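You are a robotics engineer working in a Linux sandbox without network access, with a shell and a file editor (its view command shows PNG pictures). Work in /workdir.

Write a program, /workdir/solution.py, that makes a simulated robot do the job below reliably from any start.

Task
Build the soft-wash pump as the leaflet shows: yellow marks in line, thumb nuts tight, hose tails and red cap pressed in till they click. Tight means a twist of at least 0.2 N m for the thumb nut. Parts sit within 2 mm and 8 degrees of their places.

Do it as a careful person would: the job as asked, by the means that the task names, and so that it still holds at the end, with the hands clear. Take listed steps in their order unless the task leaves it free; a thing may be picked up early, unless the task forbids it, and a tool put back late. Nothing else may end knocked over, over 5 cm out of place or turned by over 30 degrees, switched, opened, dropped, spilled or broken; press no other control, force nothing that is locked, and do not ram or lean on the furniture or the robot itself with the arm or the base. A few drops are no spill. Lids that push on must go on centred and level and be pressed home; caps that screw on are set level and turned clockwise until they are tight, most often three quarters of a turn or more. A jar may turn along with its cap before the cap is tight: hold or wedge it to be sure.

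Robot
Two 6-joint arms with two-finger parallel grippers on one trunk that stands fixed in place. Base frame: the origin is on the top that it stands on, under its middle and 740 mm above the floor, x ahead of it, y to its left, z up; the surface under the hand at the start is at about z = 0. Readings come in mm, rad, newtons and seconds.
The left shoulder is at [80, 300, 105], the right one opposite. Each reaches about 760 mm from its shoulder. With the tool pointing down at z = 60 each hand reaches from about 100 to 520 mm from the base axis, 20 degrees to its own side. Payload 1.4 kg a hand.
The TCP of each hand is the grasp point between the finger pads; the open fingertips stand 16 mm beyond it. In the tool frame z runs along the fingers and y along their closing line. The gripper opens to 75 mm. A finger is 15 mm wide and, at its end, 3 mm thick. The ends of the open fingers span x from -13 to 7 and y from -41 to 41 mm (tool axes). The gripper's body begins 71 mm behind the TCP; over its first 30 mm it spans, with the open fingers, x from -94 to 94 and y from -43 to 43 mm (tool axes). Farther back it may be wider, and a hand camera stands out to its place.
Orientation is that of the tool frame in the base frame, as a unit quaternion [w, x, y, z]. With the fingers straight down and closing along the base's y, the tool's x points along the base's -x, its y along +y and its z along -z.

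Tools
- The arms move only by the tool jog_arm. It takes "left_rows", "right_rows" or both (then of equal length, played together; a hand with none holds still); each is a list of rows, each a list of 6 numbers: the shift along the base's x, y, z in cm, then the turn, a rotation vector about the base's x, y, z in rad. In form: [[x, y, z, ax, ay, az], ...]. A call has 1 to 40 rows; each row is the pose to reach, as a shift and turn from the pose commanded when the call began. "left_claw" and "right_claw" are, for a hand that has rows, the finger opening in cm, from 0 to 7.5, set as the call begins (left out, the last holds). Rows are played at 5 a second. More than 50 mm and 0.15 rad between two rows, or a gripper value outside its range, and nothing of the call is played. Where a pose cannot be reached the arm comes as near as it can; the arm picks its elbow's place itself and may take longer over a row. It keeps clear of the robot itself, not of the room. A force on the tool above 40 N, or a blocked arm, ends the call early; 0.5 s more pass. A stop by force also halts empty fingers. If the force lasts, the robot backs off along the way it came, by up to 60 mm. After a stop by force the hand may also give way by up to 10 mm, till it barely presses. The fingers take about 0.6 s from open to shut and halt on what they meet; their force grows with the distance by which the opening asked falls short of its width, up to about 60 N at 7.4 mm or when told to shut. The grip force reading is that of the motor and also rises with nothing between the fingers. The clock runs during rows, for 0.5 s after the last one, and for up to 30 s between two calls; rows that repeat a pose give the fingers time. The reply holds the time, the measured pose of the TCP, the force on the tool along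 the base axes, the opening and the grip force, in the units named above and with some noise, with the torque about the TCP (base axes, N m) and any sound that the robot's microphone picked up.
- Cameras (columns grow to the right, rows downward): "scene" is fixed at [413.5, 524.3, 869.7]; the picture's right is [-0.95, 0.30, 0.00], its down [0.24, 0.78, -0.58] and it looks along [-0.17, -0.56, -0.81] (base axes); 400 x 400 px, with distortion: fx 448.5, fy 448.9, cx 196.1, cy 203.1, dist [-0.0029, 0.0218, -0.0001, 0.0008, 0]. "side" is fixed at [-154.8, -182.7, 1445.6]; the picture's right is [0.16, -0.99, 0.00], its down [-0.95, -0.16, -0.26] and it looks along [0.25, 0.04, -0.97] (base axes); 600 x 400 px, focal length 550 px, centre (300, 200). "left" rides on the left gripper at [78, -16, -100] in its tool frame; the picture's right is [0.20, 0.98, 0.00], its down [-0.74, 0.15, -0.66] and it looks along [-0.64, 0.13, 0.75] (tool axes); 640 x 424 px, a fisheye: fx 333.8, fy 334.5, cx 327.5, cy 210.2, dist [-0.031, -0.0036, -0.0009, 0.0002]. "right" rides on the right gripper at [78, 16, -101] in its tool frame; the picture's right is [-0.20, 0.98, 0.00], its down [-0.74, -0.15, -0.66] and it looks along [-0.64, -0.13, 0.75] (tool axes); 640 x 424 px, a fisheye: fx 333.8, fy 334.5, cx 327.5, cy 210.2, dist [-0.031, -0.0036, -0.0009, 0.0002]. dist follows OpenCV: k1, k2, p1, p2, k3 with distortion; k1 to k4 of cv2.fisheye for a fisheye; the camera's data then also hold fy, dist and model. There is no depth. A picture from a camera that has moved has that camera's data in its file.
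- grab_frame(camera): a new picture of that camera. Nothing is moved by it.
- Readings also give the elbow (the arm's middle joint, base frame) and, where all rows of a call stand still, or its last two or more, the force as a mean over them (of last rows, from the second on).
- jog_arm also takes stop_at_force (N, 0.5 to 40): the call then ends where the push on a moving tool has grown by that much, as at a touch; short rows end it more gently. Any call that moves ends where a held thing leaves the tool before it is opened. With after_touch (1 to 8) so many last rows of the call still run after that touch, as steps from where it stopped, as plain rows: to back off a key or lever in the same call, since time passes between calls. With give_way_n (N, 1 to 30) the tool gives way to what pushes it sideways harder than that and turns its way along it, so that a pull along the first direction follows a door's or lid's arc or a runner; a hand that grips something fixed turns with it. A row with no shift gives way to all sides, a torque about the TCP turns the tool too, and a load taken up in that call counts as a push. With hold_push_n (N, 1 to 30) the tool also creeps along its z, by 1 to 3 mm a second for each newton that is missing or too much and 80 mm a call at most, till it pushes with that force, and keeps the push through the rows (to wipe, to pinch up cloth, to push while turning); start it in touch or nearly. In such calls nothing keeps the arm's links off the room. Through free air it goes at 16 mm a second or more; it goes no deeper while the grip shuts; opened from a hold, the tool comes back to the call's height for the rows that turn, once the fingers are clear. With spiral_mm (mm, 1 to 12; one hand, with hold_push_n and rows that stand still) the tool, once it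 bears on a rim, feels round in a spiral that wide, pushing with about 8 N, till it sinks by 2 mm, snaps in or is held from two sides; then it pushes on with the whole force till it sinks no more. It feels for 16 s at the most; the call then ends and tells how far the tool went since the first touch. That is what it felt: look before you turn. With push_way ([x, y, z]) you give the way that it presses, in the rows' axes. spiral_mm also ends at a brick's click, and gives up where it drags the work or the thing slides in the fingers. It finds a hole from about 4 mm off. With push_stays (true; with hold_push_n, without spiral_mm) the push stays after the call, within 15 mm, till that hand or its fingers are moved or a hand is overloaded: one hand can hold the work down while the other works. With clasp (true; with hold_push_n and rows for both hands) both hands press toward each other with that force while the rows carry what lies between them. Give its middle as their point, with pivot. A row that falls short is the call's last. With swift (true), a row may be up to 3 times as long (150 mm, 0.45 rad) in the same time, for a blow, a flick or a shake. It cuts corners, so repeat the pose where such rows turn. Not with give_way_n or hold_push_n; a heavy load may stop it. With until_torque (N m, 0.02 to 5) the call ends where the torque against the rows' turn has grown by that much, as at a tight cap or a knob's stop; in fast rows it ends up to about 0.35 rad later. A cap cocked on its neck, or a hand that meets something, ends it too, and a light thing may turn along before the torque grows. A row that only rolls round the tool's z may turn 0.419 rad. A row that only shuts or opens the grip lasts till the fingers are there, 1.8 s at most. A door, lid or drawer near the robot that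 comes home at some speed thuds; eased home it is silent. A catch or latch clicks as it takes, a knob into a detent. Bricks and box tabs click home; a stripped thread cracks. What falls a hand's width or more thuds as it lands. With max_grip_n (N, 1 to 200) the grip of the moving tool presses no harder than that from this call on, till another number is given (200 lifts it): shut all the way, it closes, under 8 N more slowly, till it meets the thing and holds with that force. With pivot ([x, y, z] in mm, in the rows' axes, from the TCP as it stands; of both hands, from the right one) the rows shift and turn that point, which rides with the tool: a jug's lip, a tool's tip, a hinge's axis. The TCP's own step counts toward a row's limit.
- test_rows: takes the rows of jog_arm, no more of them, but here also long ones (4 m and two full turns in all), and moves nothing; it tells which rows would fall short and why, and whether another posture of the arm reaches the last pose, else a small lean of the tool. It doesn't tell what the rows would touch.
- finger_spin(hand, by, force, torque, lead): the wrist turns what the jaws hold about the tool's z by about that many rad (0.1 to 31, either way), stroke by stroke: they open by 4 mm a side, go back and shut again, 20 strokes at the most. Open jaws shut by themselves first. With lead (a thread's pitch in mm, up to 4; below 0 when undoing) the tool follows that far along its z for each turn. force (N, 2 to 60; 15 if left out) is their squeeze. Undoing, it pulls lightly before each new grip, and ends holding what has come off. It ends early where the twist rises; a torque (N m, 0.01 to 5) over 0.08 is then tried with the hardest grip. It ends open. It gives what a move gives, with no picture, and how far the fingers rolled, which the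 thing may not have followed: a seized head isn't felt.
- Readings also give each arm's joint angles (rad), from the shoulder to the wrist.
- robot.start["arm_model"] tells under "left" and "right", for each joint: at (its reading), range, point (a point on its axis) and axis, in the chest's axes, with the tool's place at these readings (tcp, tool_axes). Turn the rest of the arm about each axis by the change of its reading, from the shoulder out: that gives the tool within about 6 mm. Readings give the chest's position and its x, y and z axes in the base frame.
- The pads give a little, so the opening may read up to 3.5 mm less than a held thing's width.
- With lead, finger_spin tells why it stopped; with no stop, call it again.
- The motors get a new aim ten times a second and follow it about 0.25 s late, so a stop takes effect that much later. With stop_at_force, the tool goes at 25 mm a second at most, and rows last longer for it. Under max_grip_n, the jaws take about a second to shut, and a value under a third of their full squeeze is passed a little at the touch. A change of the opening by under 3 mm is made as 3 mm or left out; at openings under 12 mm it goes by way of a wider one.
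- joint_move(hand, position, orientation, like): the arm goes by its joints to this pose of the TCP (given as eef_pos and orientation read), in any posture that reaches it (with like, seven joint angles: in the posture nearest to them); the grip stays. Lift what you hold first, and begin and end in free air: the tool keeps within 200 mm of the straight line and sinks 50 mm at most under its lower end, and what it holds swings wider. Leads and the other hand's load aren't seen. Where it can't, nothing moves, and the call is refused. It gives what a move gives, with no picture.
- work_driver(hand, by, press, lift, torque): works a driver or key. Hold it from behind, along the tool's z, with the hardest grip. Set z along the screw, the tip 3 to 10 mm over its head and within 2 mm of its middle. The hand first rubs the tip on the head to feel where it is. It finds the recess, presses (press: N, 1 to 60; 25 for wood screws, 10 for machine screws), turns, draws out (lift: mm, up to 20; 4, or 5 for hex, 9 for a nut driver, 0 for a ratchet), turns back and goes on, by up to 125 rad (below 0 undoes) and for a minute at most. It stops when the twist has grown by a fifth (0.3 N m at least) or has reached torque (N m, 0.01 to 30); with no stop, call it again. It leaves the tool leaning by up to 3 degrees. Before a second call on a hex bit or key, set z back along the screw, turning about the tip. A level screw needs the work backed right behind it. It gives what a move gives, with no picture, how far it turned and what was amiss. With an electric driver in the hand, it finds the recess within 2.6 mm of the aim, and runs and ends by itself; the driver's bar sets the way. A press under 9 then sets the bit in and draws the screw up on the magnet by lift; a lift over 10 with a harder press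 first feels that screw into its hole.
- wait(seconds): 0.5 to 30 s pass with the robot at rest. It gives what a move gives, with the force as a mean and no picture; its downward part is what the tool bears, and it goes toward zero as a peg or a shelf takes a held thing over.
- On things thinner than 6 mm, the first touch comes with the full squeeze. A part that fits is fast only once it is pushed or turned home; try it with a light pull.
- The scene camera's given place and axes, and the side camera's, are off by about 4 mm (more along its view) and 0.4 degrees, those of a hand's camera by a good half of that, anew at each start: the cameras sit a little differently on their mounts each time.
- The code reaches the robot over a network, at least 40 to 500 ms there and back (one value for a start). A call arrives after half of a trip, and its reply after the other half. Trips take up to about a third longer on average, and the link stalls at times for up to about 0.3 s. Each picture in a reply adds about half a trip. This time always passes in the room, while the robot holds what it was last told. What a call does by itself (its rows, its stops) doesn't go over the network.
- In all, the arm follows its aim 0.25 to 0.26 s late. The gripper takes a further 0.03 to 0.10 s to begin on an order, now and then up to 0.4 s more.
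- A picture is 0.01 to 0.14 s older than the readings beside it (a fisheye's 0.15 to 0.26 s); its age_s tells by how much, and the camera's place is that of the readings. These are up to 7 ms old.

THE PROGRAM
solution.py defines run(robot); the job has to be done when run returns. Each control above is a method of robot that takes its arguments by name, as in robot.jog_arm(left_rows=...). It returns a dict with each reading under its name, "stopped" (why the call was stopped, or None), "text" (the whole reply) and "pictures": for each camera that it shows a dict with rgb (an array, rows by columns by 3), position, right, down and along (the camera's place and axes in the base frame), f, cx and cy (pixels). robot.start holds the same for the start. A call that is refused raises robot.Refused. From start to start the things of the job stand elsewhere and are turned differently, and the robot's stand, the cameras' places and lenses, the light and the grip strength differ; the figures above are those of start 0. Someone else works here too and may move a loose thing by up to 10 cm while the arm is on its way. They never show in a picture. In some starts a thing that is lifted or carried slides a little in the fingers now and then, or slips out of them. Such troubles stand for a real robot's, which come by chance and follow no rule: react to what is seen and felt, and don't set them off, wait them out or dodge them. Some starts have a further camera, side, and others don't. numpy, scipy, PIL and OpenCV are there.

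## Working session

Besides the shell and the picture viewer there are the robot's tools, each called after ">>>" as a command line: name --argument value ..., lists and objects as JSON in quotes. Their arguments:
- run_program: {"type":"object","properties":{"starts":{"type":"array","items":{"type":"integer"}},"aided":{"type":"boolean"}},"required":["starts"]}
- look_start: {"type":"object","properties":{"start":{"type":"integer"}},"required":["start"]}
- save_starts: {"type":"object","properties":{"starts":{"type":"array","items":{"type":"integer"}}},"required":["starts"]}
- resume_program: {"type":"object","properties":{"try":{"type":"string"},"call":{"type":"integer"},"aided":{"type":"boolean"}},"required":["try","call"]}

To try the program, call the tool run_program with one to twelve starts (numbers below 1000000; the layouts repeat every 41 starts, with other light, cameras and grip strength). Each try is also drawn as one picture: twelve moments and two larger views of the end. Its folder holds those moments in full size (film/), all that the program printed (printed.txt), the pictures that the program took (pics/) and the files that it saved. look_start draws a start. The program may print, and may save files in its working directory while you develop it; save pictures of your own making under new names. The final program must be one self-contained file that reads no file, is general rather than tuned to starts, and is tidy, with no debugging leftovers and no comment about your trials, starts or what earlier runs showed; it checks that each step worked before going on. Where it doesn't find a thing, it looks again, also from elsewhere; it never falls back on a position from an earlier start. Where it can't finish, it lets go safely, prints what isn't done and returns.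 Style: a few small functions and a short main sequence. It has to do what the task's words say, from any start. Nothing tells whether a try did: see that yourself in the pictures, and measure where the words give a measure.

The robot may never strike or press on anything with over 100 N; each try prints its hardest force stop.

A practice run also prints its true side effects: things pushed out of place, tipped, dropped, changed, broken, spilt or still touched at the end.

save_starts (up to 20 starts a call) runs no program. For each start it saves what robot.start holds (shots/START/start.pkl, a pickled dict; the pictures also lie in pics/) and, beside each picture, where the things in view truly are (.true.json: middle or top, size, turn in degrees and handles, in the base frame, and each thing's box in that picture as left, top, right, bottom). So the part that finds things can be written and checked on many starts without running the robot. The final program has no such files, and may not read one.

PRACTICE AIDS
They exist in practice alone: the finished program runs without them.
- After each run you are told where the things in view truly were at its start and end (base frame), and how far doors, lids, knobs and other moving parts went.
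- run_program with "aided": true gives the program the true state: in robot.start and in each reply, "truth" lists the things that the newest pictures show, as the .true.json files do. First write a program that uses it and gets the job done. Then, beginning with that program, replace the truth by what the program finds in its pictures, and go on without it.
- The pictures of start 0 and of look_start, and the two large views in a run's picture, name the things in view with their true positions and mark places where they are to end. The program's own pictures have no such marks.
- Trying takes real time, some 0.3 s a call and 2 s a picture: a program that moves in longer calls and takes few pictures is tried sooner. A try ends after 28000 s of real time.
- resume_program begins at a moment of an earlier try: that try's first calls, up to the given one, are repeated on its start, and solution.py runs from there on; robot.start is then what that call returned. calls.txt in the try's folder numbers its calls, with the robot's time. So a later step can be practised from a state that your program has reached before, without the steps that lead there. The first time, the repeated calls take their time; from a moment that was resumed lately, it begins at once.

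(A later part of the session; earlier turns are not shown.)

>>> run_program --starts '[164,165,166,167,170,172,174,175,176,177,178,179]'

```text
start 164: the program ran to its end; ended at 2870 s after 1157 calls; force stops 0; side effects: none; picture: runs/036_start164/film.png
truly, at the start (base frame, mm): cam bearing middle [169.0, -188.0, 6.0], turned 81.0 degrees; drive housing middle [132.0, -71.0, 10.0], turned -18.0 degrees; diaphragm plate middle [184.0, 131.0, 8.0], turned -32.0 degrees; diaphragm piston middle [439.0, -160.0, 8.0], turned -177.0 degrees; inlet valve middle [90.0, -172.0, 8.0], turned -23.0 degrees; diaphragm piston middle [249.0, -56.0, 8.0], turned -21.0 degrees; inlet valve middle [205.0, -330.0, 8.0], turned 149.0 degrees; diaphragm piston middle [297.0, -492.0, 8.0], turned 52.0 degrees; inlet valve middle [218.0, -169.0, 8.0], turned 17.0 degrees; valve plate middle [419.0, 39.0, 15.0], turned -80.0 degrees; outlet valve middle [290.0, 22.0, 8.0], turned 2.0 degrees; pump cover middle [357.0, 222.0, 22.0], turned 23.0 degrees; thumb nut middle [385.0, -214.0, 13.0], turned -133.0 degrees; thumb nut middle [114.0, -223.0, 13.0], turned 93.0 degrees; thumb nut middle [303.0, -468.0, 13.0], turned -104.0 degrees; hose tail middle [530.0, -379.0, 8.0], turned 0.0 degrees
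truly, at the end (base frame, mm): drive housing middle [354.0, -115.0, 112.0], turned -91.0 degrees; diaphragm plate middle [354.0, -115.0, 130.0], turned -91.0 degrees; valve plate middle [354.0, -115.0, 141.0], turned -91.0 degrees; pump cover middle [355.0, -115.0, 168.0], turned -91.0 degrees; thumb nut middle [334.0, -77.0, 180.0], turned 131.0 degrees; thumb nut middle [333.0, -152.0, 180.0], turned 177.0 degrees; thumb nut middle [398.0, -116.0, 180.0], turned -58.0 degrees; hose tail middle [374.0, -83.0, 186.0], turned 90.0 degrees; hose tail middle [373.0, -147.0, 186.0], turned -87.0 degrees; pressure cap middle [355.0, -115.0, 194.0], turned 72.0 degrees
Trying again: the right arm found no free way
Trying again: the right arm found no free way
Trying again: the right arm found no free way
Trying again: the nut lies otherwise than was thought
The pump is built.

start 165: the program ran to its end; ended at 2639 s after 1020 calls; force stops 0; side effects: sw tail is still touched; picture: runs/036_start165/film.png
truly, at the start (base frame, mm): cam bearing middle [179.0, -392.0, 6.0], turned 105.0 degrees; drive housing middle [186.0, -170.0, 10.0], turned 59.0 degrees; diaphragm plate middle [162.0, 4.0, 8.0], turned 24.0 degrees; diaphragm piston middle [445.0, -261.0, 8.0], turned -123.0 degrees; inlet valve middle [247.0, -514.0, 8.0], turned 147.0 degrees; diaphragm piston middle [484.0, -247.0, 8.0], turned -161.0 degrees; inlet valve middle [348.0, -555.0, 8.0], turned 116.0 degrees; diaphragm piston middle [481.0, -471.0, 8.0], turned 136.0 degrees; inlet valve middle [483.0, -303.0, 8.0], turned -160.0 degrees; valve plate middle [378.0, -47.0, 15.0], turned -85.0 degrees; outlet valve middle [197.0, -301.0, 8.0], turned -145.0 degrees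; pump cover middle [513.0, 192.0, 22.0], turned -58.0 degrees; thumb nut middle [541.0, -476.0, 13.0], turned -109.0 degrees; thumb nut middle [105.0, -449.0, 13.0], turned 34.0 degrees; thumb nut middle [491.0, -562.0, 13.0], turned -87.0 degrees; hose tail middle [549.0, -566.0, 8.0], turned 41.0 degrees
truly, at the end (base frame, mm): cam bearing middle [355.0, -215.0, 108.0], turned -100.0 degrees; drive housing middle [354.0, -215.0, 112.0], turned 29.0 degrees; diaphragm plate middle [354.0, -215.0, 130.0], turned -91.0 degrees; valve plate middle [354.0, -215.0, 141.0], turned -91.0 degrees; pump cover middle [354.0, -215.0, 168.0], turned -91.0 degrees; thumb nut middle [333.0, -252.0, 180.0], turned 140.0 degrees; thumb nut middle [398.0, -216.0, 180.0], turned 135.0 degrees; thumb nut middle [334.0, -177.0, 180.0], turned 94.0 degrees; hose tail middle [231.0, 0.0, 8.0], turned -129.0 degrees; hose tail middle [444.0, -395.0, 108.0], turned 52.0 degrees; pressure cap middle [354.0, -215.0, 194.0], turned -154.0 degrees; pump motor middle [355.0, -215.0, 90.0], turned -91.0 degrees; pump leaflet middle [624.0, -215.0, 133.0], turned -90.0 degrees
Trying again: no place was found to put the tail down
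Trying again: no place was found to put the tail down
Trying again: no place was found to put the tail down
Trying again: no place was found to put the tail down
Trying again: no place was found to put the tail down
Stopped, as the tail failed too often. Not done: tail, tail

start 166: the program ran to its end; ended at 3035 s after 1203 calls; force stops 0; side effects: none; picture: runs/036_start166/film.png
truly, at the start (base frame, mm): cam bearing middle [422.0, -403.0, 6.0], turned 145.0 degrees; drive housing middle [115.0, 104.0, 10.0], turned -78.0 degrees; diaphragm plate middle [200.0, 284.0, 8.0], turned -1.0 degrees; diaphragm piston middle [175.0, -310.0, 8.0], turned 103.0 degrees; inlet valve middle [250.0, -124.0, 8.0], turned -9.0 degrees; diaphragm piston middle [176.0, -23.0, 8.0], turned -99.0 degrees; inlet valve middle [135.0, -62.0, 8.0], turned 176.0 degrees; diaphragm piston middle [179.0, -153.0, 8.0], turned 41.0 degrees; inlet valve middle [273.0, -82.0, 8.0], turned -128.0 degrees; valve plate middle [394.0, 148.0, 15.0], turned -77.0 degrees; outlet valve middle [484.0, -56.0, 8.0], turned -59.0 degrees; pump cover middle [482.0, 331.0, 22.0], turned -15.0 degrees; thumb nut middle [264.0, 80.0, 13.0], turned 63.0 degrees; thumb nut middle [237.0, -10.0, 13.0], turned -153.0 degrees; thumb nut middle [487.0, -326.0, 13.0], turned 133.0 degrees; hose tail middle [441.0, -1.0, 8.0], turned 4.0 degrees
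truly, at the end (base frame, mm): cam bearing middle [355.0, -15.0, 108.0], turned -167.0 degrees; drive housing middle [355.0, -14.0, 112.0], turned 29.0 degrees; diaphragm plate middle [355.0, -14.0, 130.0], turned -92.0 degrees; diaphragm piston middle [330.0, -13.0, 127.0], turned 39.0 degrees; inlet valve middle [368.0, -36.0, 148.0], turned 11.0 degrees; diaphragm piston middle [368.0, 7.0, 127.0], turned -129.0 degrees; inlet valve middle [368.0, 7.0, 148.0], turned 146.0 degrees; diaphragm piston middle [367.0, -36.0, 127.0], turned 71.0 degrees; inlet valve middle [330.0, -13.0, 148.0], turned -130.0 degrees; valve plate middle [355.0, -14.0, 141.0], turned -91.0 degrees; outlet valve middle [356.0, -14.0, 158.0], turned -48.0 degrees; pump cover middle [355.0, -15.0, 168.0], turned -91.0 degrees; thumb nut middle [398.0, -16.0, 180.0], turned -144.0 degrees; thumb nut middle [334.0, 23.0, 180.0], turned 29.0 degrees; thumb nut middle [333.0, -52.0, 180.0], turned 146.0 degrees; hose tail middle [374.0, 17.0, 186.0], turned -97.0 degrees
Trying again: the bearing is not where it was
Trying again: the nut did not go in
Trying again: the nut lies otherwise than was thought
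Trying again: the tail was missed
Trying again: the tail was missed
Trying again: the tail lies otherwise than was thought
The pump is built.

start 167: the program ran to its end; ended at 4068 s after 1764 calls; force stops 1, the hardest at 40 N; side effects: none; picture: runs/036_start167/film.png
truly, at the start (base frame, mm): cam bearing middle [292.0, -264.0, 6.0], turned 74.0 degrees; drive housing middle [138.0, 172.0, 10.0], turned -17.0 degrees; diaphragm plate middle [322.0, 451.0, 8.0], turned 81.0 degrees; diaphragm piston middle [410.0, -6.0, 8.0], turned -125.0 degrees; inlet valve middle [472.0, -126.0, 8.0], turned -131.0 degrees; diaphragm piston middle [145.0, -73.0, 8.0], turned -31.0 degrees; inlet valve middle [370.0, -308.0, 8.0], turned -7.0 degrees; diaphragm piston middle [249.0, 121.0, 8.0], turned 163.0 degrees; inlet valve middle [452.0, -21.0, 8.0], turned -102.0 degrees; valve plate middle [308.0, 248.0, 15.0], turned 100.0 degrees; outlet valve middle [93.0, -119.0, 8.0], turned -86.0 degrees; pump cover middle [546.0, 473.0, 22.0], turned 35.0 degrees; thumb nut middle [254.0, -141.0, 13.0], turned 107.0 degrees; thumb nut middle [455.0, 79.0, 13.0], turned -14.0 degrees; thumb nut middle [85.0, 8.0, 13.0], turned 137.0 degrees; hose tail middle [250.0, -32.0, 8.0], turned -145.0 degrees
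truly, at the end (base frame, mm): cam bearing middle [355.0, 85.0, 108.0], turned 54.0 degrees; drive housing middle [355.0, 86.0, 112.0], turned -91.0 degrees; diaphragm plate middle [355.0, 86.0, 130.0], turned 29.0 degrees; diaphragm piston middle [330.0, 87.0, 127.0], turned -102.0 degrees; inlet valve middle [368.0, 108.0, 148.0], turned -100.0 degrees; diaphragm piston middle [367.0, 64.0, 127.0], turned 12.0 degrees; inlet valve middle [367.0, 64.0, 148.0], turned 85.0 degrees; diaphragm piston middle [368.0, 108.0, 127.0], turned 145.0 degrees; inlet valve middle [330.0, 87.0, 148.0], turned -148.0 degrees; valve plate middle [355.0, 86.0, 141.0], turned 29.0 degrees; outlet valve middle [355.0, 86.0, 158.0], turned 23.0 degrees; pump cover middle [355.0, 86.0, 168.0], turned -91.0 degrees; thumb nut middle [398.0, 84.0, 180.0], turned -166.0 degrees; thumb nut middle [334.0, 123.0, 180.0], turned 97.0 degrees; thumb nut middle [333.0, 48.0, 180.0], turned 164.0 degrees; hose tail middle [373.0, 53.0, 186.0], turned -85.0 degrees
Trying again: the piston lies otherwise than was thought
Trying again: the piston lies otherwise than was thought
Trying again: the piston was missed
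Trying again: the piston is not where it was
Trying again: the piston sits badly in the fingers
Trying again: the nut is not where it was
Trying again: the nut did not go in
Trying again: the nut did not go in
Trying again: the nut did not go in
Trying again: the nut lies otherwise than was thought
Trying again: the tail did not go in
Trying again: the tail was missed
The pump is built.

start 170: the program ran to its end; ended at 4310 s after 1717 calls; force stops 0; side effects: none; picture: runs/036_start170/film.png
truly, at the start (base frame, mm): cam bearing middle [241.0, -65.0, 6.0], turned -178.0 degrees; drive housing middle [216.0, 208.0, 10.0], turned 64.0 degrees; diaphragm plate middle [315.0, 478.0, 8.0], turned -119.0 degrees; diaphragm piston middle [186.0, 81.0, 8.0], turned 135.0 degrees; inlet valve middle [347.0, 231.0, 8.0], turned -5.0 degrees; diaphragm piston middle [293.0, -3.0, 8.0], turned 51.0 degrees; inlet valve middle [490.0, -31.0, 8.0], turned 160.0 degrees; diaphragm piston middle [251.0, -278.0, 8.0], turned 54.0 degrees; inlet valve middle [466.0, 86.0, 8.0], turned 8.0 degrees; valve plate middle [431.0, 247.0, 15.0], turned -96.0 degrees; outlet valve middle [257.0, 98.0, 8.0], turned 25.0 degrees; pump cover middle [505.0, 392.0, 22.0], turned -114.0 degrees; thumb nut middle [163.0, -209.0, 13.0], turned 166.0 degrees; thumb nut middle [456.0, -142.0, 13.0], turned -116.0 degrees; thumb nut middle [576.0, -204.0, 13.0], turned -177.0 degrees; hose tail middle [165.0, -69.0, 8.0], turned 118.0 degrees
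truly, at the end (base frame, mm): cam bearing middle [355.0, 85.0, 108.0], turned 176.0 degrees; drive housing middle [355.0, 85.0, 112.0], turned 29.0 degrees; diaphragm plate middle [355.0, 86.0, 130.0], turned 149.0 degrees; diaphragm piston middle [368.0, 108.0, 127.0], turned 115.0 degrees; inlet valve middle [368.0, 107.0, 148.0], turned -3.0 degrees; inlet valve middle [330.0, 86.0, 148.0], turned 129.0 degrees; inlet valve middle [367.0, 64.0, 148.0], turned 40.0 degrees; valve plate middle [355.0, 85.0, 141.0], turned -91.0 degrees; outlet valve middle [355.0, 86.0, 158.0], turned 15.0 degrees; pump cover middle [355.0, 85.0, 168.0], turned -91.0 degrees; thumb nut middle [333.0, 48.0, 180.0], turned 108.0 degrees; thumb nut middle [334.0, 123.0, 180.0], turned 164.0 degrees; thumb nut middle [398.0, 84.0, 180.0], turned 7.0 degrees; hose tail middle [374.0, 117.0, 186.0], turned -144.0 degrees; hose tail middle [373.0, 53.0, 186.0], turned -81.0 degrees; pressure cap middle [355.0, 85.0, 194.0], turned 91.0 degrees
Trying again: the diaphragm is not where it was
Trying again: the nut did not go in
Trying again: the nut did not go in
Trying again: the tail did not go in
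Trying again: the tail did not go in
Trying again: the tail did not go in
Trying again: the tail did not go in
Trying again: the tail sits badly in the fingers
The pump is built.

start 172: the program ran to its end; ended at 3065 s after 1209 calls; force stops 0; side effects: none; picture: runs/036_start172/film.png
truly, at the start (base frame, mm): cam bearing middle [260.0, 139.0, 6.0], turned 173.0 degrees; drive housing middle [135.0, 112.0, 10.0], turned 171.0 degrees; diaphragm plate middle [272.0, 331.0, 8.0], turned 18.0 degrees; diaphragm piston middle [188.0, -24.0, 8.0], turned 101.0 degrees; inlet valve middle [459.0, -376.0, 8.0], turned 157.0 degrees; diaphragm piston middle [488.0, -58.0, 8.0], turned -86.0 degrees; inlet valve middle [341.0, 144.0, 8.0], turned 63.0 degrees; diaphragm piston middle [493.0, -97.0, 8.0], turned -53.0 degrees; inlet valve middle [477.0, -290.0, 8.0], turned 168.0 degrees; valve plate middle [439.0, 152.0, 15.0], turned -101.0 degrees; outlet valve middle [219.0, -102.0, 8.0], turned 65.0 degrees; pump cover middle [472.0, 368.0, 22.0], turned -104.0 degrees; thumb nut middle [460.0, -151.0, 13.0], turned -17.0 degrees; thumb nut middle [289.0, -371.0, 13.0], turned -163.0 degrees; thumb nut middle [525.0, -353.0, 13.0], turned 57.0 degrees; hose tail middle [188.0, -296.0, 8.0], turned -133.0 degrees
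truly, at the end (base frame, mm): cam bearing middle [355.0, -15.0, 108.0], turned 172.0 degrees; drive housing middle [355.0, -14.0, 112.0], turned -91.0 degrees; diaphragm plate middle [355.0, -14.0, 130.0], turned -91.0 degrees; diaphragm piston middle [368.0, 8.0, 127.0], turned 79.0 degrees; diaphragm piston middle [367.0, -35.0, 127.0], turned -69.0 degrees; inlet valve middle [367.0, -36.0, 148.0], turned 41.0 degrees; diaphragm piston middle [330.0, -13.0, 127.0], turned -45.0 degrees; valve plate middle [355.0, -14.0, 141.0], turned -91.0 degrees; outlet valve middle [355.0, -14.0, 158.0], turned 54.0 degrees; pump cover middle [355.0, -14.0, 168.0], turned -91.0 degrees; thumb nut middle [333.0, -52.0, 180.0], turned 155.0 degrees; thumb nut middle [398.0, -16.0, 180.0], turned 137.0 degrees; thumb nut middle [334.0, 23.0, 180.0], turned 157.0 degrees; hose tail middle [374.0, 17.0, 186.0], turned 147.0 degrees; hose tail middle [373.0, -47.0, 186.0], turned -91.0 degrees; pressure cap middle [355.0, -14.0, 194.0], turned 65.0 degrees
Trying again: the diaphragm is not where it was
Trying again: the piston sits badly in the fingers
Trying again: the tail was missed
The pump is built.

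start 174: the program ran to its end; ended at 3507 s after 1327 calls; force stops 0; side effects: sw tail is still touched; picture: runs/036_start174/film.png
truly, at the start (base frame, mm): cam bearing middle [225.0, -125.0, 6.0], turned -163.0 degrees; drive housing middle [174.0, 168.0, 10.0], turned -130.0 degrees; diaphragm plate middle [215.0, 382.0, 8.0], turned 29.0 degrees; diaphragm piston middle [486.0, -44.0, 8.0], turned 53.0 degrees; inlet valve middle [251.0, 59.0, 8.0], turned -85.0 degrees; diaphragm piston middle [489.0, 263.0, 8.0], turned 101.0 degrees; inlet valve middle [219.0, -34.0, 8.0], turned 96.0 degrees; diaphragm piston middle [313.0, 92.0, 8.0], turned -67.0 degrees; inlet valve middle [487.0, -145.0, 8.0], turned 21.0 degrees; valve plate middle [363.0, 357.0, 15.0], turned 175.0 degrees; outlet valve middle [208.0, 20.0, 8.0], turned 26.0 degrees; pump cover middle [494.0, 589.0, 22.0], turned 84.0 degrees; thumb nut middle [489.0, 6.0, 13.0], turned 26.0 degrees; thumb nut middle [454.0, 162.0, 13.0], turned 101.0 degrees; thumb nut middle [492.0, 108.0, 13.0], turned 114.0 degrees; hose tail middle [495.0, -95.0, 8.0], turned 17.0 degrees
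truly, at the end (base frame, mm): cam bearing middle [355.0, 185.0, 108.0], turned -154.0 degrees; drive housing middle [355.0, 186.0, 112.0], turned 149.0 degrees; diaphragm plate middle [355.0, 186.0, 130.0], turned 29.0 degrees; valve plate middle [355.0, 186.0, 141.0], turned 149.0 degrees; pump cover middle [355.0, 186.0, 168.0], turned -91.0 degrees; thumb nut middle [398.0, 184.0, 180.0], turned 35.0 degrees; thumb nut middle [333.0, 148.0, 180.0], turned 85.0 degrees; thumb nut middle [334.0, 223.0, 180.0], turned 159.0 degrees; hose tail middle [200.0, -56.0, 8.0], turned 51.0 degrees; hose tail middle [373.0, 153.0, 217.0], turned -120.0 degrees; pressure cap middle [355.0, 186.0, 194.0], turned 70.0 degrees; pump motor middle [355.0, 185.0, 90.0], turned -91.0 degrees; pump leaflet middle [624.0, 185.0, 133.0], turned -90.0 degrees
Trying again: the inlet is not where it was
Trying again: the tail did not go in
Trying again: the tail did not go in
Trying again: the tail did not go in
Trying again: the tail did not go in
Trying again: the tail did not go in
Stopped, as the tail failed too often. Not done: tail, tail

start 175: the program ran to its end; ended at 3531 s after 1270 calls; force stops 0; side effects: sw tail is still touched; picture: runs/036_start175/film.png
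truly, at the start (base frame, mm): cam bearing middle [307.0, 202.0, 6.0], turned 9.0 degrees; drive housing middle [214.0, 172.0, 10.0], turned -81.0 degrees; diaphragm plate middle [190.0, 324.0, 8.0], turned -89.0 degrees; diaphragm piston middle [200.0, 71.0, 8.0], turned 7.0 degrees; inlet valve middle [243.0, -268.0, 8.0], turned -131.0 degrees; diaphragm piston middle [516.0, -182.0, 8.0], turned 67.0 degrees; inlet valve middle [480.0, -74.0, 8.0], turned -42.0 degrees; diaphragm piston middle [189.0, -175.0, 8.0], turned -54.0 degrees; inlet valve middle [235.0, -37.0, 8.0], turned 174.0 degrees; valve plate middle [426.0, 247.0, 15.0], turned -69.0 degrees; outlet valve middle [245.0, 14.0, 8.0], turned 115.0 degrees; pump cover middle [482.0, 447.0, 22.0], turned 11.0 degrees; thumb nut middle [71.0, -72.0, 13.0], turned -155.0 degrees; thumb nut middle [467.0, -328.0, 13.0], turned -178.0 degrees; thumb nut middle [291.0, -25.0, 13.0], turned -132.0 degrees; hose tail middle [192.0, 20.0, 8.0], turned 91.0 degrees
truly, at the end (base frame, mm): cam bearing middle [355.0, 85.0, 108.0], turned -14.0 degrees; drive housing middle [355.0, 86.0, 112.0], turned -91.0 degrees; diaphragm plate middle [355.0, 86.0, 130.0], turned -91.0 degrees; diaphragm piston middle [367.0, 64.0, 127.0], turned 24.0 degrees; inlet valve middle [330.0, 87.0, 148.0], turned -91.0 degrees; diaphragm piston middle [330.0, 87.0, 127.0], turned 86.0 degrees; inlet valve middle [366.0, 64.0, 148.0], turned -41.0 degrees; diaphragm piston middle [368.0, 108.0, 127.0], turned -17.0 degrees; inlet valve middle [367.0, 107.0, 148.0], turned 174.0 degrees; valve plate middle [355.0, 86.0, 141.0], turned -91.0 degrees; outlet valve middle [354.0, 86.0, 158.0], turned 136.0 degrees; pump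 cover middle [355.0, 86.0, 168.0], turned -91.0 degrees; thumb nut middle [398.0, 84.0, 180.0], turned 90.0 degrees; thumb nut middle [334.0, 123.0, 180.0], turned -177.0 degrees; thumb nut middle [333.0, 48.0, 180.0], turned -159.0 degrees; hose tail middle [224.0, -4.0, 8.0], turned 100.0 degrees
Trying again: the nut did not go in
Trying again: the nut did not go in
Trying again: the tail did not go in
Trying again: the tail did not go in
Trying again: no place was found to put the tail down
Trying again: no place was found to put the tail down
Trying again: no place was found to put the tail down
Stopped, as the tail failed too often. Not done: tail, tail

start 176: the program ran to its end; ended at 5190 s after 1902 calls; force stops 0; side effects: none; picture: runs/036_start176/film.png
truly, at the start (base frame, mm): cam bearing middle [435.0, -180.0, 6.0], turned 10.0 degrees; drive housing middle [227.0, 269.0, 10.0], turned -14.0 degrees; diaphragm plate middle [265.0, 496.0, 8.0], turned 119.0 degrees; diaphragm piston middle [173.0, -33.0, 8.0], turned -58.0 degrees; inlet valve middle [462.0, 176.0, 8.0], turned 174.0 degrees; diaphragm piston middle [506.0, -130.0, 8.0], turned -139.0 degrees; inlet valve middle [487.0, -81.0, 8.0], turned 58.0 degrees; diaphragm piston middle [180.0, -150.0, 8.0], turned 15.0 degrees; inlet valve middle [229.0, -89.0, 8.0], turned -45.0 degrees; valve plate middle [412.0, 346.0, 15.0], turned -85.0 degrees; outlet valve middle [247.0, 179.0, 8.0], turned 91.0 degrees; pump cover middle [493.0, 500.0, 22.0], turned -66.0 degrees; thumb nut middle [539.0, -84.0, 13.0], turned 160.0 degrees; thumb nut middle [464.0, 243.0, 13.0], turned 8.0 degrees; thumb nut middle [217.0, 130.0, 13.0], turned 34.0 degrees; hose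 tail middle [365.0, 42.0, 25.0], turned -81.0 degrees
truly, at the end (base frame, mm): drive housing middle [355.0, 186.0, 112.0], turned 29.0 degrees; diaphragm plate middle [355.0, 186.0, 130.0], turned 29.0 degrees; valve plate middle [355.0, 186.0, 141.0], turned -91.0 degrees; pump cover middle [355.0, 186.0, 168.0], turned -91.0 degrees; thumb nut middle [398.0, 184.0, 180.0], turned 179.0 degrees; thumb nut middle [333.0, 148.0, 180.0], turned 77.0 degrees; thumb nut middle [334.0, 223.0, 180.0], turned 100.0 degrees; hose tail middle [365.0, 42.0, 25.0], turned -81.0 degrees; hose tail middle [372.0, 153.0, 186.0], turned -102.0 degrees; pressure cap middle [355.0, 186.0, 194.0], turned 38.0 degrees; pump motor middle [355.0, 185.0, 90.0], turned -91.0 degrees
Trying again: the tail did not go in
Trying again: the tail did not go in
Trying again: no tail was found
Trying again: no tail was found
Trying again: no tail was found
Trying again: no tail was found
Trying again: no tail was found
Stopped, as the tail failed too often. Not done: tail

start 177: the program ran to its end; ended at 3947 s after 1395 calls; force stops 0; side effects: none; picture: runs/036_start177/film.png
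truly, at the start (base frame, mm): cam bearing middle [243.0, -21.0, 6.0], turned -88.0 degrees; drive housing middle [129.0, 80.0, 10.0], turned 82.0 degrees; diaphragm plate middle [288.0, 305.0, 8.0], turned 83.0 degrees; diaphragm piston middle [132.0, -147.0, 8.0], turned -6.0 degrees; inlet valve middle [232.0, -68.0, 8.0], turned -40.0 degrees; diaphragm piston middle [126.0, -28.0, 8.0], turned 46.0 degrees; inlet valve middle [182.0, -104.0, 8.0], turned -100.0 degrees; diaphragm piston middle [488.0, -348.0, 8.0], turned 75.0 degrees; inlet valve middle [468.0, -24.0, 8.0], turned 143.0 degrees; valve plate middle [448.0, 200.0, 15.0], turned 100.0 degrees; outlet valve middle [515.0, -256.0, 8.0], turned -49.0 degrees; pump cover middle [453.0, 345.0, 22.0], turned -6.0 degrees; thumb nut middle [447.0, -427.0, 13.0], turned 50.0 degrees; thumb nut middle [492.0, -144.0, 13.0], turned 156.0 degrees; thumb nut middle [287.0, 66.0, 13.0], turned -21.0 degrees; hose tail middle [241.0, -256.0, 8.0], turned -144.0 degrees
truly, at the end (base frame, mm): cam bearing middle [355.0, -15.0, 108.0], turned -95.0 degrees; drive housing middle [355.0, -14.0, 112.0], turned 29.0 degrees; diaphragm plate middle [355.0, -14.0, 130.0], turned 29.0 degrees; diaphragm piston middle [330.0, -13.0, 127.0], turned -12.0 degrees; inlet valve middle [367.0, -36.0, 148.0], turned -24.0 degrees; diaphragm piston middle [367.0, -35.0, 127.0], turned 73.0 degrees; inlet valve middle [330.0, -13.0, 148.0], turned -73.0 degrees; inlet valve middle [368.0, 8.0, 148.0], turned 115.0 degrees; valve plate middle [355.0, -14.0, 141.0], turned 29.0 degrees; outlet valve middle [355.0, -14.0, 158.0], turned -11.0 degrees; pump cover middle [355.0, -14.0, 168.0], turned -91.0 degrees; thumb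 nut middle [334.0, 23.0, 180.0], turned 163.0 degrees; thumb nut middle [398.0, -16.0, 180.0], turned -18.0 degrees; thumb nut middle [333.0, -52.0, 180.0], turned 93.0 degrees; hose tail middle [374.0, 18.0, 186.0], turned -150.0 degrees; hose tail middle [373.0, -47.0, 186.0], turned -116.0 degrees
Trying again: the housing is not where it was
Trying again: the piston sits badly in the fingers
Trying again: the nut did not go in
Trying again: the nut did not go in
Trying again: the nut lies otherwise than was thought
Trying again: the tail did not go in
The pump is built.

start 178: the program ran to its end; ended at 3833 s after 1704 calls; force stops 0; side effects: none; picture: runs/036_start178/film.png
truly, at the start (base frame, mm): cam bearing middle [465.0, -177.0, 6.0], turned -76.0 degrees; drive housing middle [155.0, -48.0, 10.0], turned 31.0 degrees; diaphragm plate middle [113.0, 113.0, 8.0], turned 56.0 degrees; diaphragm piston middle [386.0, -466.0, 8.0], turned 78.0 degrees; inlet valve middle [256.0, 10.0, 8.0], turned 90.0 degrees; diaphragm piston middle [133.0, -324.0, 8.0], turned 39.0 degrees; inlet valve middle [348.0, -477.0, 8.0], turned 64.0 degrees; diaphragm piston middle [216.0, -150.0, 8.0], turned 36.0 degrees; inlet valve middle [236.0, -204.0, 8.0], turned 130.0 degrees; valve plate middle [440.0, 41.0, 15.0], turned -113.0 degrees; outlet valve middle [497.0, -303.0, 8.0], turned 87.0 degrees; pump cover middle [431.0, 230.0, 22.0], turned -3.0 degrees; thumb nut middle [474.0, -424.0, 13.0], turned 98.0 degrees; thumb nut middle [164.0, -209.0, 13.0], turned -168.0 degrees; thumb nut middle [457.0, -309.0, 13.0], turned 74.0 degrees; hose tail middle [524.0, -364.0, 8.0], turned -144.0 degrees
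truly, at the end (base frame, mm): drive housing middle [354.0, -115.0, 112.0], turned 29.0 degrees; diaphragm plate middle [354.0, -114.0, 130.0], turned 29.0 degrees; valve plate middle [354.0, -115.0, 141.0], turned -91.0 degrees; pump cover middle [354.0, -115.0, 168.0], turned -91.0 degrees; thumb nut middle [228.0, -18.0, 16.0], turned -165.0 degrees; thumb nut middle [398.0, -115.0, 180.0], turned 116.0 degrees; thumb nut middle [334.0, -77.0, 180.0], turned 161.0 degrees; hose tail middle [524.0, -364.0, 8.0], turned -144.0 degrees; pressure cap middle [230.0, -335.0, 12.0], turned -69.0 degrees
Trying again: the inlet sits badly in the fingers
Trying again: the nut did not go in
Trying again: the nut is not where it was
Trying again: no nut was found
Trying again: no nut was found
Trying again: no nut was found
Trying again: no nut was found
Trying again: no nut was found
Stopped, as the nut failed too often. Not done: nut, cap, tail, tail

start 179: the program ran to its end; ended at 2400 s after 1002 calls; force stops 0; side effects: none; picture: runs/036_start179/film.png
truly, at the start (base frame, mm): cam bearing middle [244.0, -108.0, 6.0], turned 157.0 degrees; drive housing middle [155.0, 175.0, 10.0], turned -180.0 degrees; diaphragm plate middle [158.0, 12.0, 8.0], turned -157.0 degrees; diaphragm piston middle [193.0, -149.0, 8.0], turned -93.0 degrees; inlet valve middle [442.0, 67.0, 8.0], turned 36.0 degrees; diaphragm piston middle [374.0, -387.0, 8.0], turned 17.0 degrees; inlet valve middle [477.0, -238.0, 8.0], turned 18.0 degrees; diaphragm piston middle [562.0, -311.0, 8.0], turned 84.0 degrees; inlet valve middle [566.0, -236.0, 8.0], turned -74.0 degrees; valve plate middle [370.0, 167.0, 15.0], turned -66.0 degrees; outlet valve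 middle [486.0, -337.0, 8.0], turned 39.0 degrees; pump cover middle [388.0, 392.0, 22.0], turned 162.0 degrees; thumb nut middle [433.0, -399.0, 13.0], turned -18.0 degrees; thumb nut middle [471.0, -99.0, 13.0], turned 55.0 degrees; thumb nut middle [184.0, -307.0, 13.0], turned 63.0 degrees; hose tail middle [461.0, -18.0, 8.0], turned 77.0 degrees
truly, at the end (base frame, mm): cam bearing middle [355.0, -14.0, 108.0], turned 178.0 degrees; drive housing middle [355.0, -14.0, 112.0], turned 149.0 degrees; diaphragm plate middle [355.0, -14.0, 130.0], turned 149.0 degrees; valve plate middle [355.0, -14.0, 141.0], turned -91.0 degrees; pump cover middle [355.0, -14.0, 168.0], turned -91.0 degrees; thumb nut middle [234.0, 10.0, 13.0], turned -121.0 degrees; thumb nut middle [398.0, -15.0, 180.0], turned -146.0 degrees; thumb nut middle [233.0, -61.0, 13.0], turned 58.0 degrees; hose tail middle [461.0, -18.0, 8.0], turned 77.0 degrees; hose tail middle [204.0, -216.0, 8.0], turned 13.0 degrees; pressure cap middle [469.0, -167.0, 12.0], turned -60.0 degrees
Trying again: the piston sits badly in the fingers
Trying again: the plate is not where it was
Trying again: the nut did not go in
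Trying again: the nut did not go in
Trying again: row 5 steps farther than a row can; nothing moved
Trying again: row 5 steps farther than a row can; nothing moved
Trying again: the nut did not get tight
Stopped, as the nut failed too often. Not done: nut, nut, nut, cap, tail, tail
```

```bash
cd /workdir && ls && wc -l src/*.py && cat mk.sh mkt.sh && ls runs | tail -20
```

```text
__pycache__
aid.py
brief.py
c1.pkl
c1.py
c2.py
c3.py
c4.py
cam.py
d1.py
d2.py
d3.py
d3.sh
d4.py
dbg.py
dev.py
e1.py
e2.py
e3.py
ed.py
fake.py
fitg.py
fits.py
g1.py
g2.py
g3.pkl
g3.py
g4.py
g5.py
kin.py
mk.sh
mkt.sh
mos.py
nn.sh
p1.py
p2.py
pics
pk.py
q.py
q1.py
q10.py
q11.py
q12.py
q13.py
q2.py
q2_.py
q3.py
q4.py
q5.py
q6.py
q7.py
q8.py
q9.py
rims.py
runs
shots
show.py
solution.py
src
src_034
start0
t.py
t2.py
t3.py
truth.py
v
xlib.py
    95 src/a_base.py
   146 src/b_shapes.py
   153 src/c_vision.py
    70 src/d_chain.py
   225 src/e_arm.py
   122 src/f_scene.py
    91 src/g_moves.py
    96 src/h_calibration.py
   104 src/i_colour.py
   187 src/j_identify.py
    34 src/k_seats.py
    77 src/k_survey.py
   162 src/l_grasps.py
   144 src/m_handling.py
   235 src/n_seating.py
    63 src/o_nuts.py
    62 src/p_pressing.py
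    69 src/z_main.py
  2135 total
#!/bin/bash
# mk.sh [test file] [checkpoint]: development build
cd /workdir; cat src/[a-y]_*.py aid.py ${1:-src/z_main.py} dbg.py > solution.py
if [ -n "$2" ]; then echo "SAVED = _zl.decompress(_b64.b64decode('$(python3 -c "import sys,zlib,base64;print(base64.b64encode(zlib.compress(open('$2','rb').read())).decode())")'))" >> solution.py
python3 -c "
import pickle,pickletools
for op,a,_ in pickletools.genops(open('$2','rb').read()):
    if op.name.startswith('BININT'): print('resume at call',a); break"
else echo "SAVED = None" >> solution.py; fi
python3 -m py_compile solution.py
#!/bin/bash
# mkt.sh checkpoint steps
cd /workdir; sed "s/STEPS\[scene.done:\]:/STEPS[scene.done:scene.done+$2]:/" src/z_main.py > t.py; ./mk.sh t.py $1
034_start128
034_start129
034_start130
034_start131
034_start132
034_start133
034_start134
035_start123
036_start164
036_start165
036_start166
036_start167
036_start170
036_start172
036_start174
036_start175
036_start176
036_start177
036_start178
036_start179
```

```bash
cd /workdir && cat src/a_base.py src/b_shapes.py src/z_main.py
```

```text
"""Builds the soft-wash pump with two soft arms, guided by the hand cameras.

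Lengths are in mm, angles in rad. A pose is a 4 x 4 matrix. The frame of a part has its origin in
the middle of the face that goes down in the pump, and z up along its axis.
"""
import contextlib
import copy
import functools
import itertools
from collections import namedtuple

import cv2
import numpy as np
from scipy.optimize import differential_evolution, least_squares
from scipy.spatial.transform import Rotation

HANDS = ("left", "right")
UP = np.array([0.0, 0.0, 1.0])
TOOL_DOWN = np.diag([-1.0, 1.0, -1.0])
THIRD = 2 * np.pi / 3


# ---------------------------------------------------------------- geometry

def rot(vector):
    return cv2.Rodrigues(np.array(vector, float))[0]


def rotvec(matrix):
    return Rotation.from_matrix(matrix).as_rotvec()


def pose(turn=None, place=(0, 0, 0)):
    out = np.eye(4)
    out[:3, :3] = np.eye(3) if turn is None else turn
    out[:3, 3] = place
    return out


def inv(frame):
    return pose(frame[:3, :3].T, -frame[:3, 3] @ frame[:3, :3])


def apply(frame, points):
    return np.asarray(points, float) @ frame[:3, :3].T + frame[:3, 3]


def shifted(frame, by):
    return pose(frame[:3, :3], frame[:3, 3] + by)


def twisted(frame, twist):
    """The frame shifted by twist[:3] and turned about its own origin by twist[3:]."""
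    return pose(rot(twist[3:]) @ frame[:3, :3], frame[:3, 3] + twist[:3])


def between(start, end):
    return np.r_[end[:3, 3] - start[:3, 3], rotvec(end[:3, :3] @ start[:3, :3].T)]


def turned(frame, vector, about):
    return pose(rot(vector), about) @ shifted(frame, -np.asarray(about, float))


def unit(vector):
    return vector / (np.linalg.norm(vector, axis=-1, keepdims=True) + 1e-12)


def polar(radius, angle, height=0.0):
    return np.array([radius * np.cos(angle), radius * np.sin(angle), height])


def heading(vector):
    return np.arctan2(vector[1], vector[0])


def wrap(angle, period=2 * np.pi):
    return (angle + period / 2) % period - period / 2


def standing(place, yaw=0.0):
    return pose(rot(UP * yaw), place)


def aligned(frame, axis):
    """The frame turned the shortest way about its origin so that its z lies along the axis."""
    cross = np.cross(frame[:3, 2], axis)
    angle = np.arctan2(np.linalg.norm(cross), frame[:3, 2] @ axis)
    way = unit(cross) if np.linalg.norm(cross) > 1e-9 else frame[:3, 0]
    return twisted(frame, np.r_[0, 0, 0, way * angle])


def lean(frame):
    return np.arccos(np.clip(frame[2, 2], -1, 1))


# ---------------------------------------------------------------- the parts

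class Shape:
    """A body made of upright cylinders (x, y, low, high, radius) with round holes (x, y, height, radius)."""

    def __init__(self, solids, holes=(), bore=0.0):
        self.solids = np.array(solids, float)
        self.bore = bore
        self.radius = (np.hypot(*self.solids[:, :2].T) + self.solids[:, 4]).max()
        self.height = self.solids[:, 3].max()
        rims = [(x, y, z, r) for x, y, low, high, r in solids for z in (low, high)] + list(holes)
        points, tangents = [], []
        for x, y, z, r in rims:
            angles = np.linspace(0, 2 * np.pi, int(12 + 2 * r), endpoint=False)
            points += [polar(r, a, z) + (x, y, 0) for a in angles]
            tangents += [polar(1, a + np.pi / 2) for a in angles]
        self.rims, self.tangents = np.array(points), np.array(tangents)

    def edges(self, eye):
        """Points and directions of the rims and of the outline seen from the eye."""
        points, tangents = [self.rims], [self.tangents]
        for x, y, low, high, r in self.solids:
            away = eye[:2] - (x, y)
            spread = np.arccos(min(1.0, r / (np.hypot(*away) + 1e-6)))
            count = int(2 + (high - low) / 2)
            rise = np.outer(low + (high - low) * (np.arange(count) + 0.5) / count, UP)
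            for side in (-1, 1):
                points.append(polar(r, heading(away) + side * spread) + (x, y, 0) + rise)
                tangents.append(np.tile(UP, (count, 1)))
        return np.vstack(points), np.vstack(tangents)

    def hides(self, eye, points, skin=0.35):
        """Which of the points lie behind or inside the body, seen from the eye."""
        x, y, low, high, r = self.solids.T
        way = points - eye
        way[:, 2] = np.where(np.abs(way[:, 2]) < 1e-6, 1e-6, way[:, 2])
        square = (way[:, :2] ** 2).sum(1)[:, None] + 1e-9
        middle = -(way[:, :1] * (eye[0] - x) + way[:, 1:2] * (eye[1] - y)) / square
        miss = ((eye[0] - x) ** 2 + (eye[1] - y) ** 2) / square - middle ** 2
        half = np.sqrt(np.maximum((r - skin) ** 2 / square - miss, 0))
        ends = (low + skin - eye[2]) / way[:, 2:], (high - skin - eye[2]) / way[:, 2:]
        enter = np.maximum(np.maximum(middle - half, np.minimum(*ends)), 0)
        leave = np.minimum(np.minimum(middle + half, np.maximum(*ends)), 1)
        hit = enter < leave
        if self.bore:
            free = np.sqrt(np.maximum((self.bore + skin) ** 2 / square - miss, 0))
            hit &= (enter < middle - free) | (leave > middle + free)
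        return hit.any(1)

    def resting(self, tilt, yaw, place):
        """The body's frame when it rests at this tilt with its middle over the place."""
        turn = rot(UP * yaw) @ rot((0, tilt, 0))
        return pose(turn, place - turn[:, 2] * (1, 1, 0) * self.height / 2 - UP * (self.rims @ turn[2]).min())

    def balls(self, frame):
        """Balls (x, y, z, radius) along the body's rims, placed by the frame."""
        points = apply(frame, self.rims[::6])
        return np.c_[points, np.ones(len(points))]

    def distance(self, points):
        x, y, low, high, r = self.solids.T
        out = np.hypot(points[..., :1] - x, points[..., 1:2] - y)
        out = np.maximum(out - r, self.bore - out) if self.bore else out - r
        over = np.maximum(points[..., 2:] - high, low - points[..., 2:])
        return (np.hypot(np.maximum(out, 0), np.maximum(over, 0)) + np.minimum(np.maximum(out, over), 0)).min(-1)


class Block:
    """A convex body: a box, with further faces (normal, point) cut off."""

    def __init__(self, low, high, *cuts):
        faces = [(e, high) for e in np.eye(3)] + [(-e, low) for e in np.eye(3)] + list(cuts)
        self.normals = unit(np.array([normal for normal, _ in faces], float))
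        self.offsets = (self.normals * [point for _, point in faces]).sum(1)

    def distance(self, points):
        return (points @ self.normals.T - self.offsets).max(-1)

    def hides(self, eye, points, skin=0.0):
        height, rate = self.offsets - skin - self.normals @ eye, (points - eye) @ self.normals.T + 1e-9
        enter = np.where(rate < 0, height / rate, 0).max(1).clip(0)
        return enter < np.where(rate > 0, height / rate, 1).min(1).clip(None, 1)


class Balls:
    """A body made of balls."""

    def __init__(self, centres, radii):
        self.centres, self.radii = centres, radii

    def hides(self, eye, points, skin=0.0):
        away, way = self.centres - eye, points - eye
        along = unit(way) @ away.T
        nearest = along.clip(0, np.linalg.norm(way, axis=1, keepdims=True))
        return ((away ** 2).sum(1) - 2 * along * nearest + nearest ** 2 < (self.radii - skin) ** 2).any(1)


def ring(radius, first, *rest, count=3):
    return [(*polar(radius, first + k * THIRD)[:2], *rest) for k in range(count)]


def stack(*steps):
    """Cylinders on one axis, from (height, radius) pairs going up."""
    tops = np.cumsum([height for height, _ in steps])
    return [(0, 0, top - height, top, radius) for top, (height, radius) in zip(tops, steps)]


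STUD_CIRCLE, STUD_TOP = 43.0, 70.5
SHAPES = {
    "motor": Shape([(0, 0, -10, 0, 52), (0, 0, 0, 12.5, 4.9)] + ring(STUD_CIRCLE, 0, 0, STUD_TOP, 2.6)),
    "housing": Shape(stack((20, 52)), ring(STUD_CIRCLE, 0, 20, 3.25) + [(0, 0, 20, 34), (0, 0, 0, 34)], bore=34),
    "diaphragm": Shape(stack((4, 52), (11.6, 7.9)), ring(STUD_CIRCLE, 0, 4, 3.3) + ring(25, THIRD / 2, 4, 5.85)),
    "plate": Shape(stack((20, 52), (10, 10.9)),
                   ring(STUD_CIRCLE, 0, 20, 3.3) + ring(25, THIRD / 2, 20, 6.25) + [(0, 0, 30, 6.4)]),
    "cover": Shape(stack((20, 52), (16, 19), (8, 6.9)) + ring(37, -THIRD / 2, 20, 30.5, 9.9, count=2),
                   ring(STUD_CIRCLE, 0, 20, 3.3) + ring(37, -THIRD / 2, 30.5, 5.8, count=2)),
    "bearing": Shape(stack((12, 16)), [(0, 0, 12, r) for r in (5.3, 8.3, 13.45)], bore=5.3),
    "piston": Shape(stack((6.8, 5.15), (8.8, 8.9)), [(0, 0, 15.6, 5.4)]),
    "inlet": Shape(stack((6, 5.25), (10, 7.7))),
    "outlet": Shape(stack((6, 5.25), (10, 7.7))),
    "nut": Shape(stack((20, 5.85), (12, 12.8)), [(0, 0, 0, 3.2), (0, 0, 32, 3.2)]),
    "tail": Shape(stack((10, 5.2), (12, 8.25), (20, 5.4)), [(0, 0, 42, 3.2)]),
    "cap": Shape(stack((23.6, 15.6))),
}

# The bearing's steel mirrors the mat: only its face has a hue of its own.
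COLOURED = dict(SHAPES, bearing=Shape([(0, 0, 11, 12, 13.5)]))

# For each kind: its hue, the share of it that has that hue, and the tilts at which it rests, the likeliest first.
Kind = namedtuple("Kind", "hue share rests")
LEVEL, FLIPPED = np.pi / 2, np.pi
KINDS = {
    "housing": Kind("grey", 0.65, [0]),
    "diaphragm": Kind("orange", 0.95, [0]),
    "plate": Kind("grey", 1.0, [0]),
    "cover": Kind("blue", 0.9, [0]),
    "bearing": Kind("red", 0.44, [0]),
    "piston": Kind("grey", 0.95, [0, LEVEL, FLIPPED]),
    "inlet": Kind("green", 0.8, [0, LEVEL, FLIPPED]),
    "outlet": Kind("blue", 0.85, [0, LEVEL, FLIPPED]),
    "nut": Kind("brass", 0.8, [LEVEL, 1.24, 0, FLIPPED]),
    "tail": Kind("grey", 0.95, [1.71, 0]),
    "cap": Kind("red", 0.82, [0, LEVEL]),
}
PLATES = ("housing", "diaphragm", "plate", "cover")


# ---------------------------------------------------------------- the job

TRIES = 10


def prepare(scene):
    """Finds the motor, learns the arms' errors by it, and finds the parts."""
    find_motor(scene)
    for arm in scene.arms:
        learn_errors(scene, arm)
    for _ in range(2):
        if missing(scene):
            look_over_bench(scene)


def free_hands(scene):
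    """Lifts both hands clear and puts down what they hold."""
    for arm in scene.arms:
        if arm.held is not None:
            arm.glide(shifted(arm.tool(), UP * 20))
            put_down(scene, arm)
        arm.sweep(lifted(scene, arm, arm.aim))


def add_part(scene, seat):
    """Takes a step of the leaflet on from where it stands."""
    if len(scene.built) == scene.done + 1:
        mount(scene, seat)
    if seat.kind == "nut":
        tighten(scene, seat)
    elif seat.kind in LEDGES:
        press_home(scene, seat)


def persist(scene, seat):
    """Does a step, and begins it anew with free hands for as long as it fails."""
    for attempt in range(TRIES):
        try:
            if attempt:
                free_hands(scene)
            return add_part(scene, seat)
        except (Trouble, scene.robot.Refused) as trouble:
            note(None, 'TROUBLE', trouble)
            print(f"Trying again: {trouble}")
    raise Trouble(f"the {seat.kind} failed too often")


def build(scene):
    for seat in STEPS[scene.done:]:
        persist(scene, seat)
        scene.done += 1
        checkpoint(scene, scene.done)


def run(robot):
    scene = restore(robot, SAVED) if SAVED else Scene(robot)
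    try:
        if not SAVED: prepare(scene); checkpoint(scene, 0)
        build(scene)
        print("The pump is built.")
    except (Trouble, robot.Refused) as trouble:
        print(f"Stopped, as {trouble}. Not done:", ", ".join(seat.kind for seat in STEPS[scene.done:]))
    if scene.motor is not None:
        with contextlib.suppress(Trouble, robot.Refused):
            free_hands(scene)
            for arm in scene.arms:
                park(scene, arm)
```

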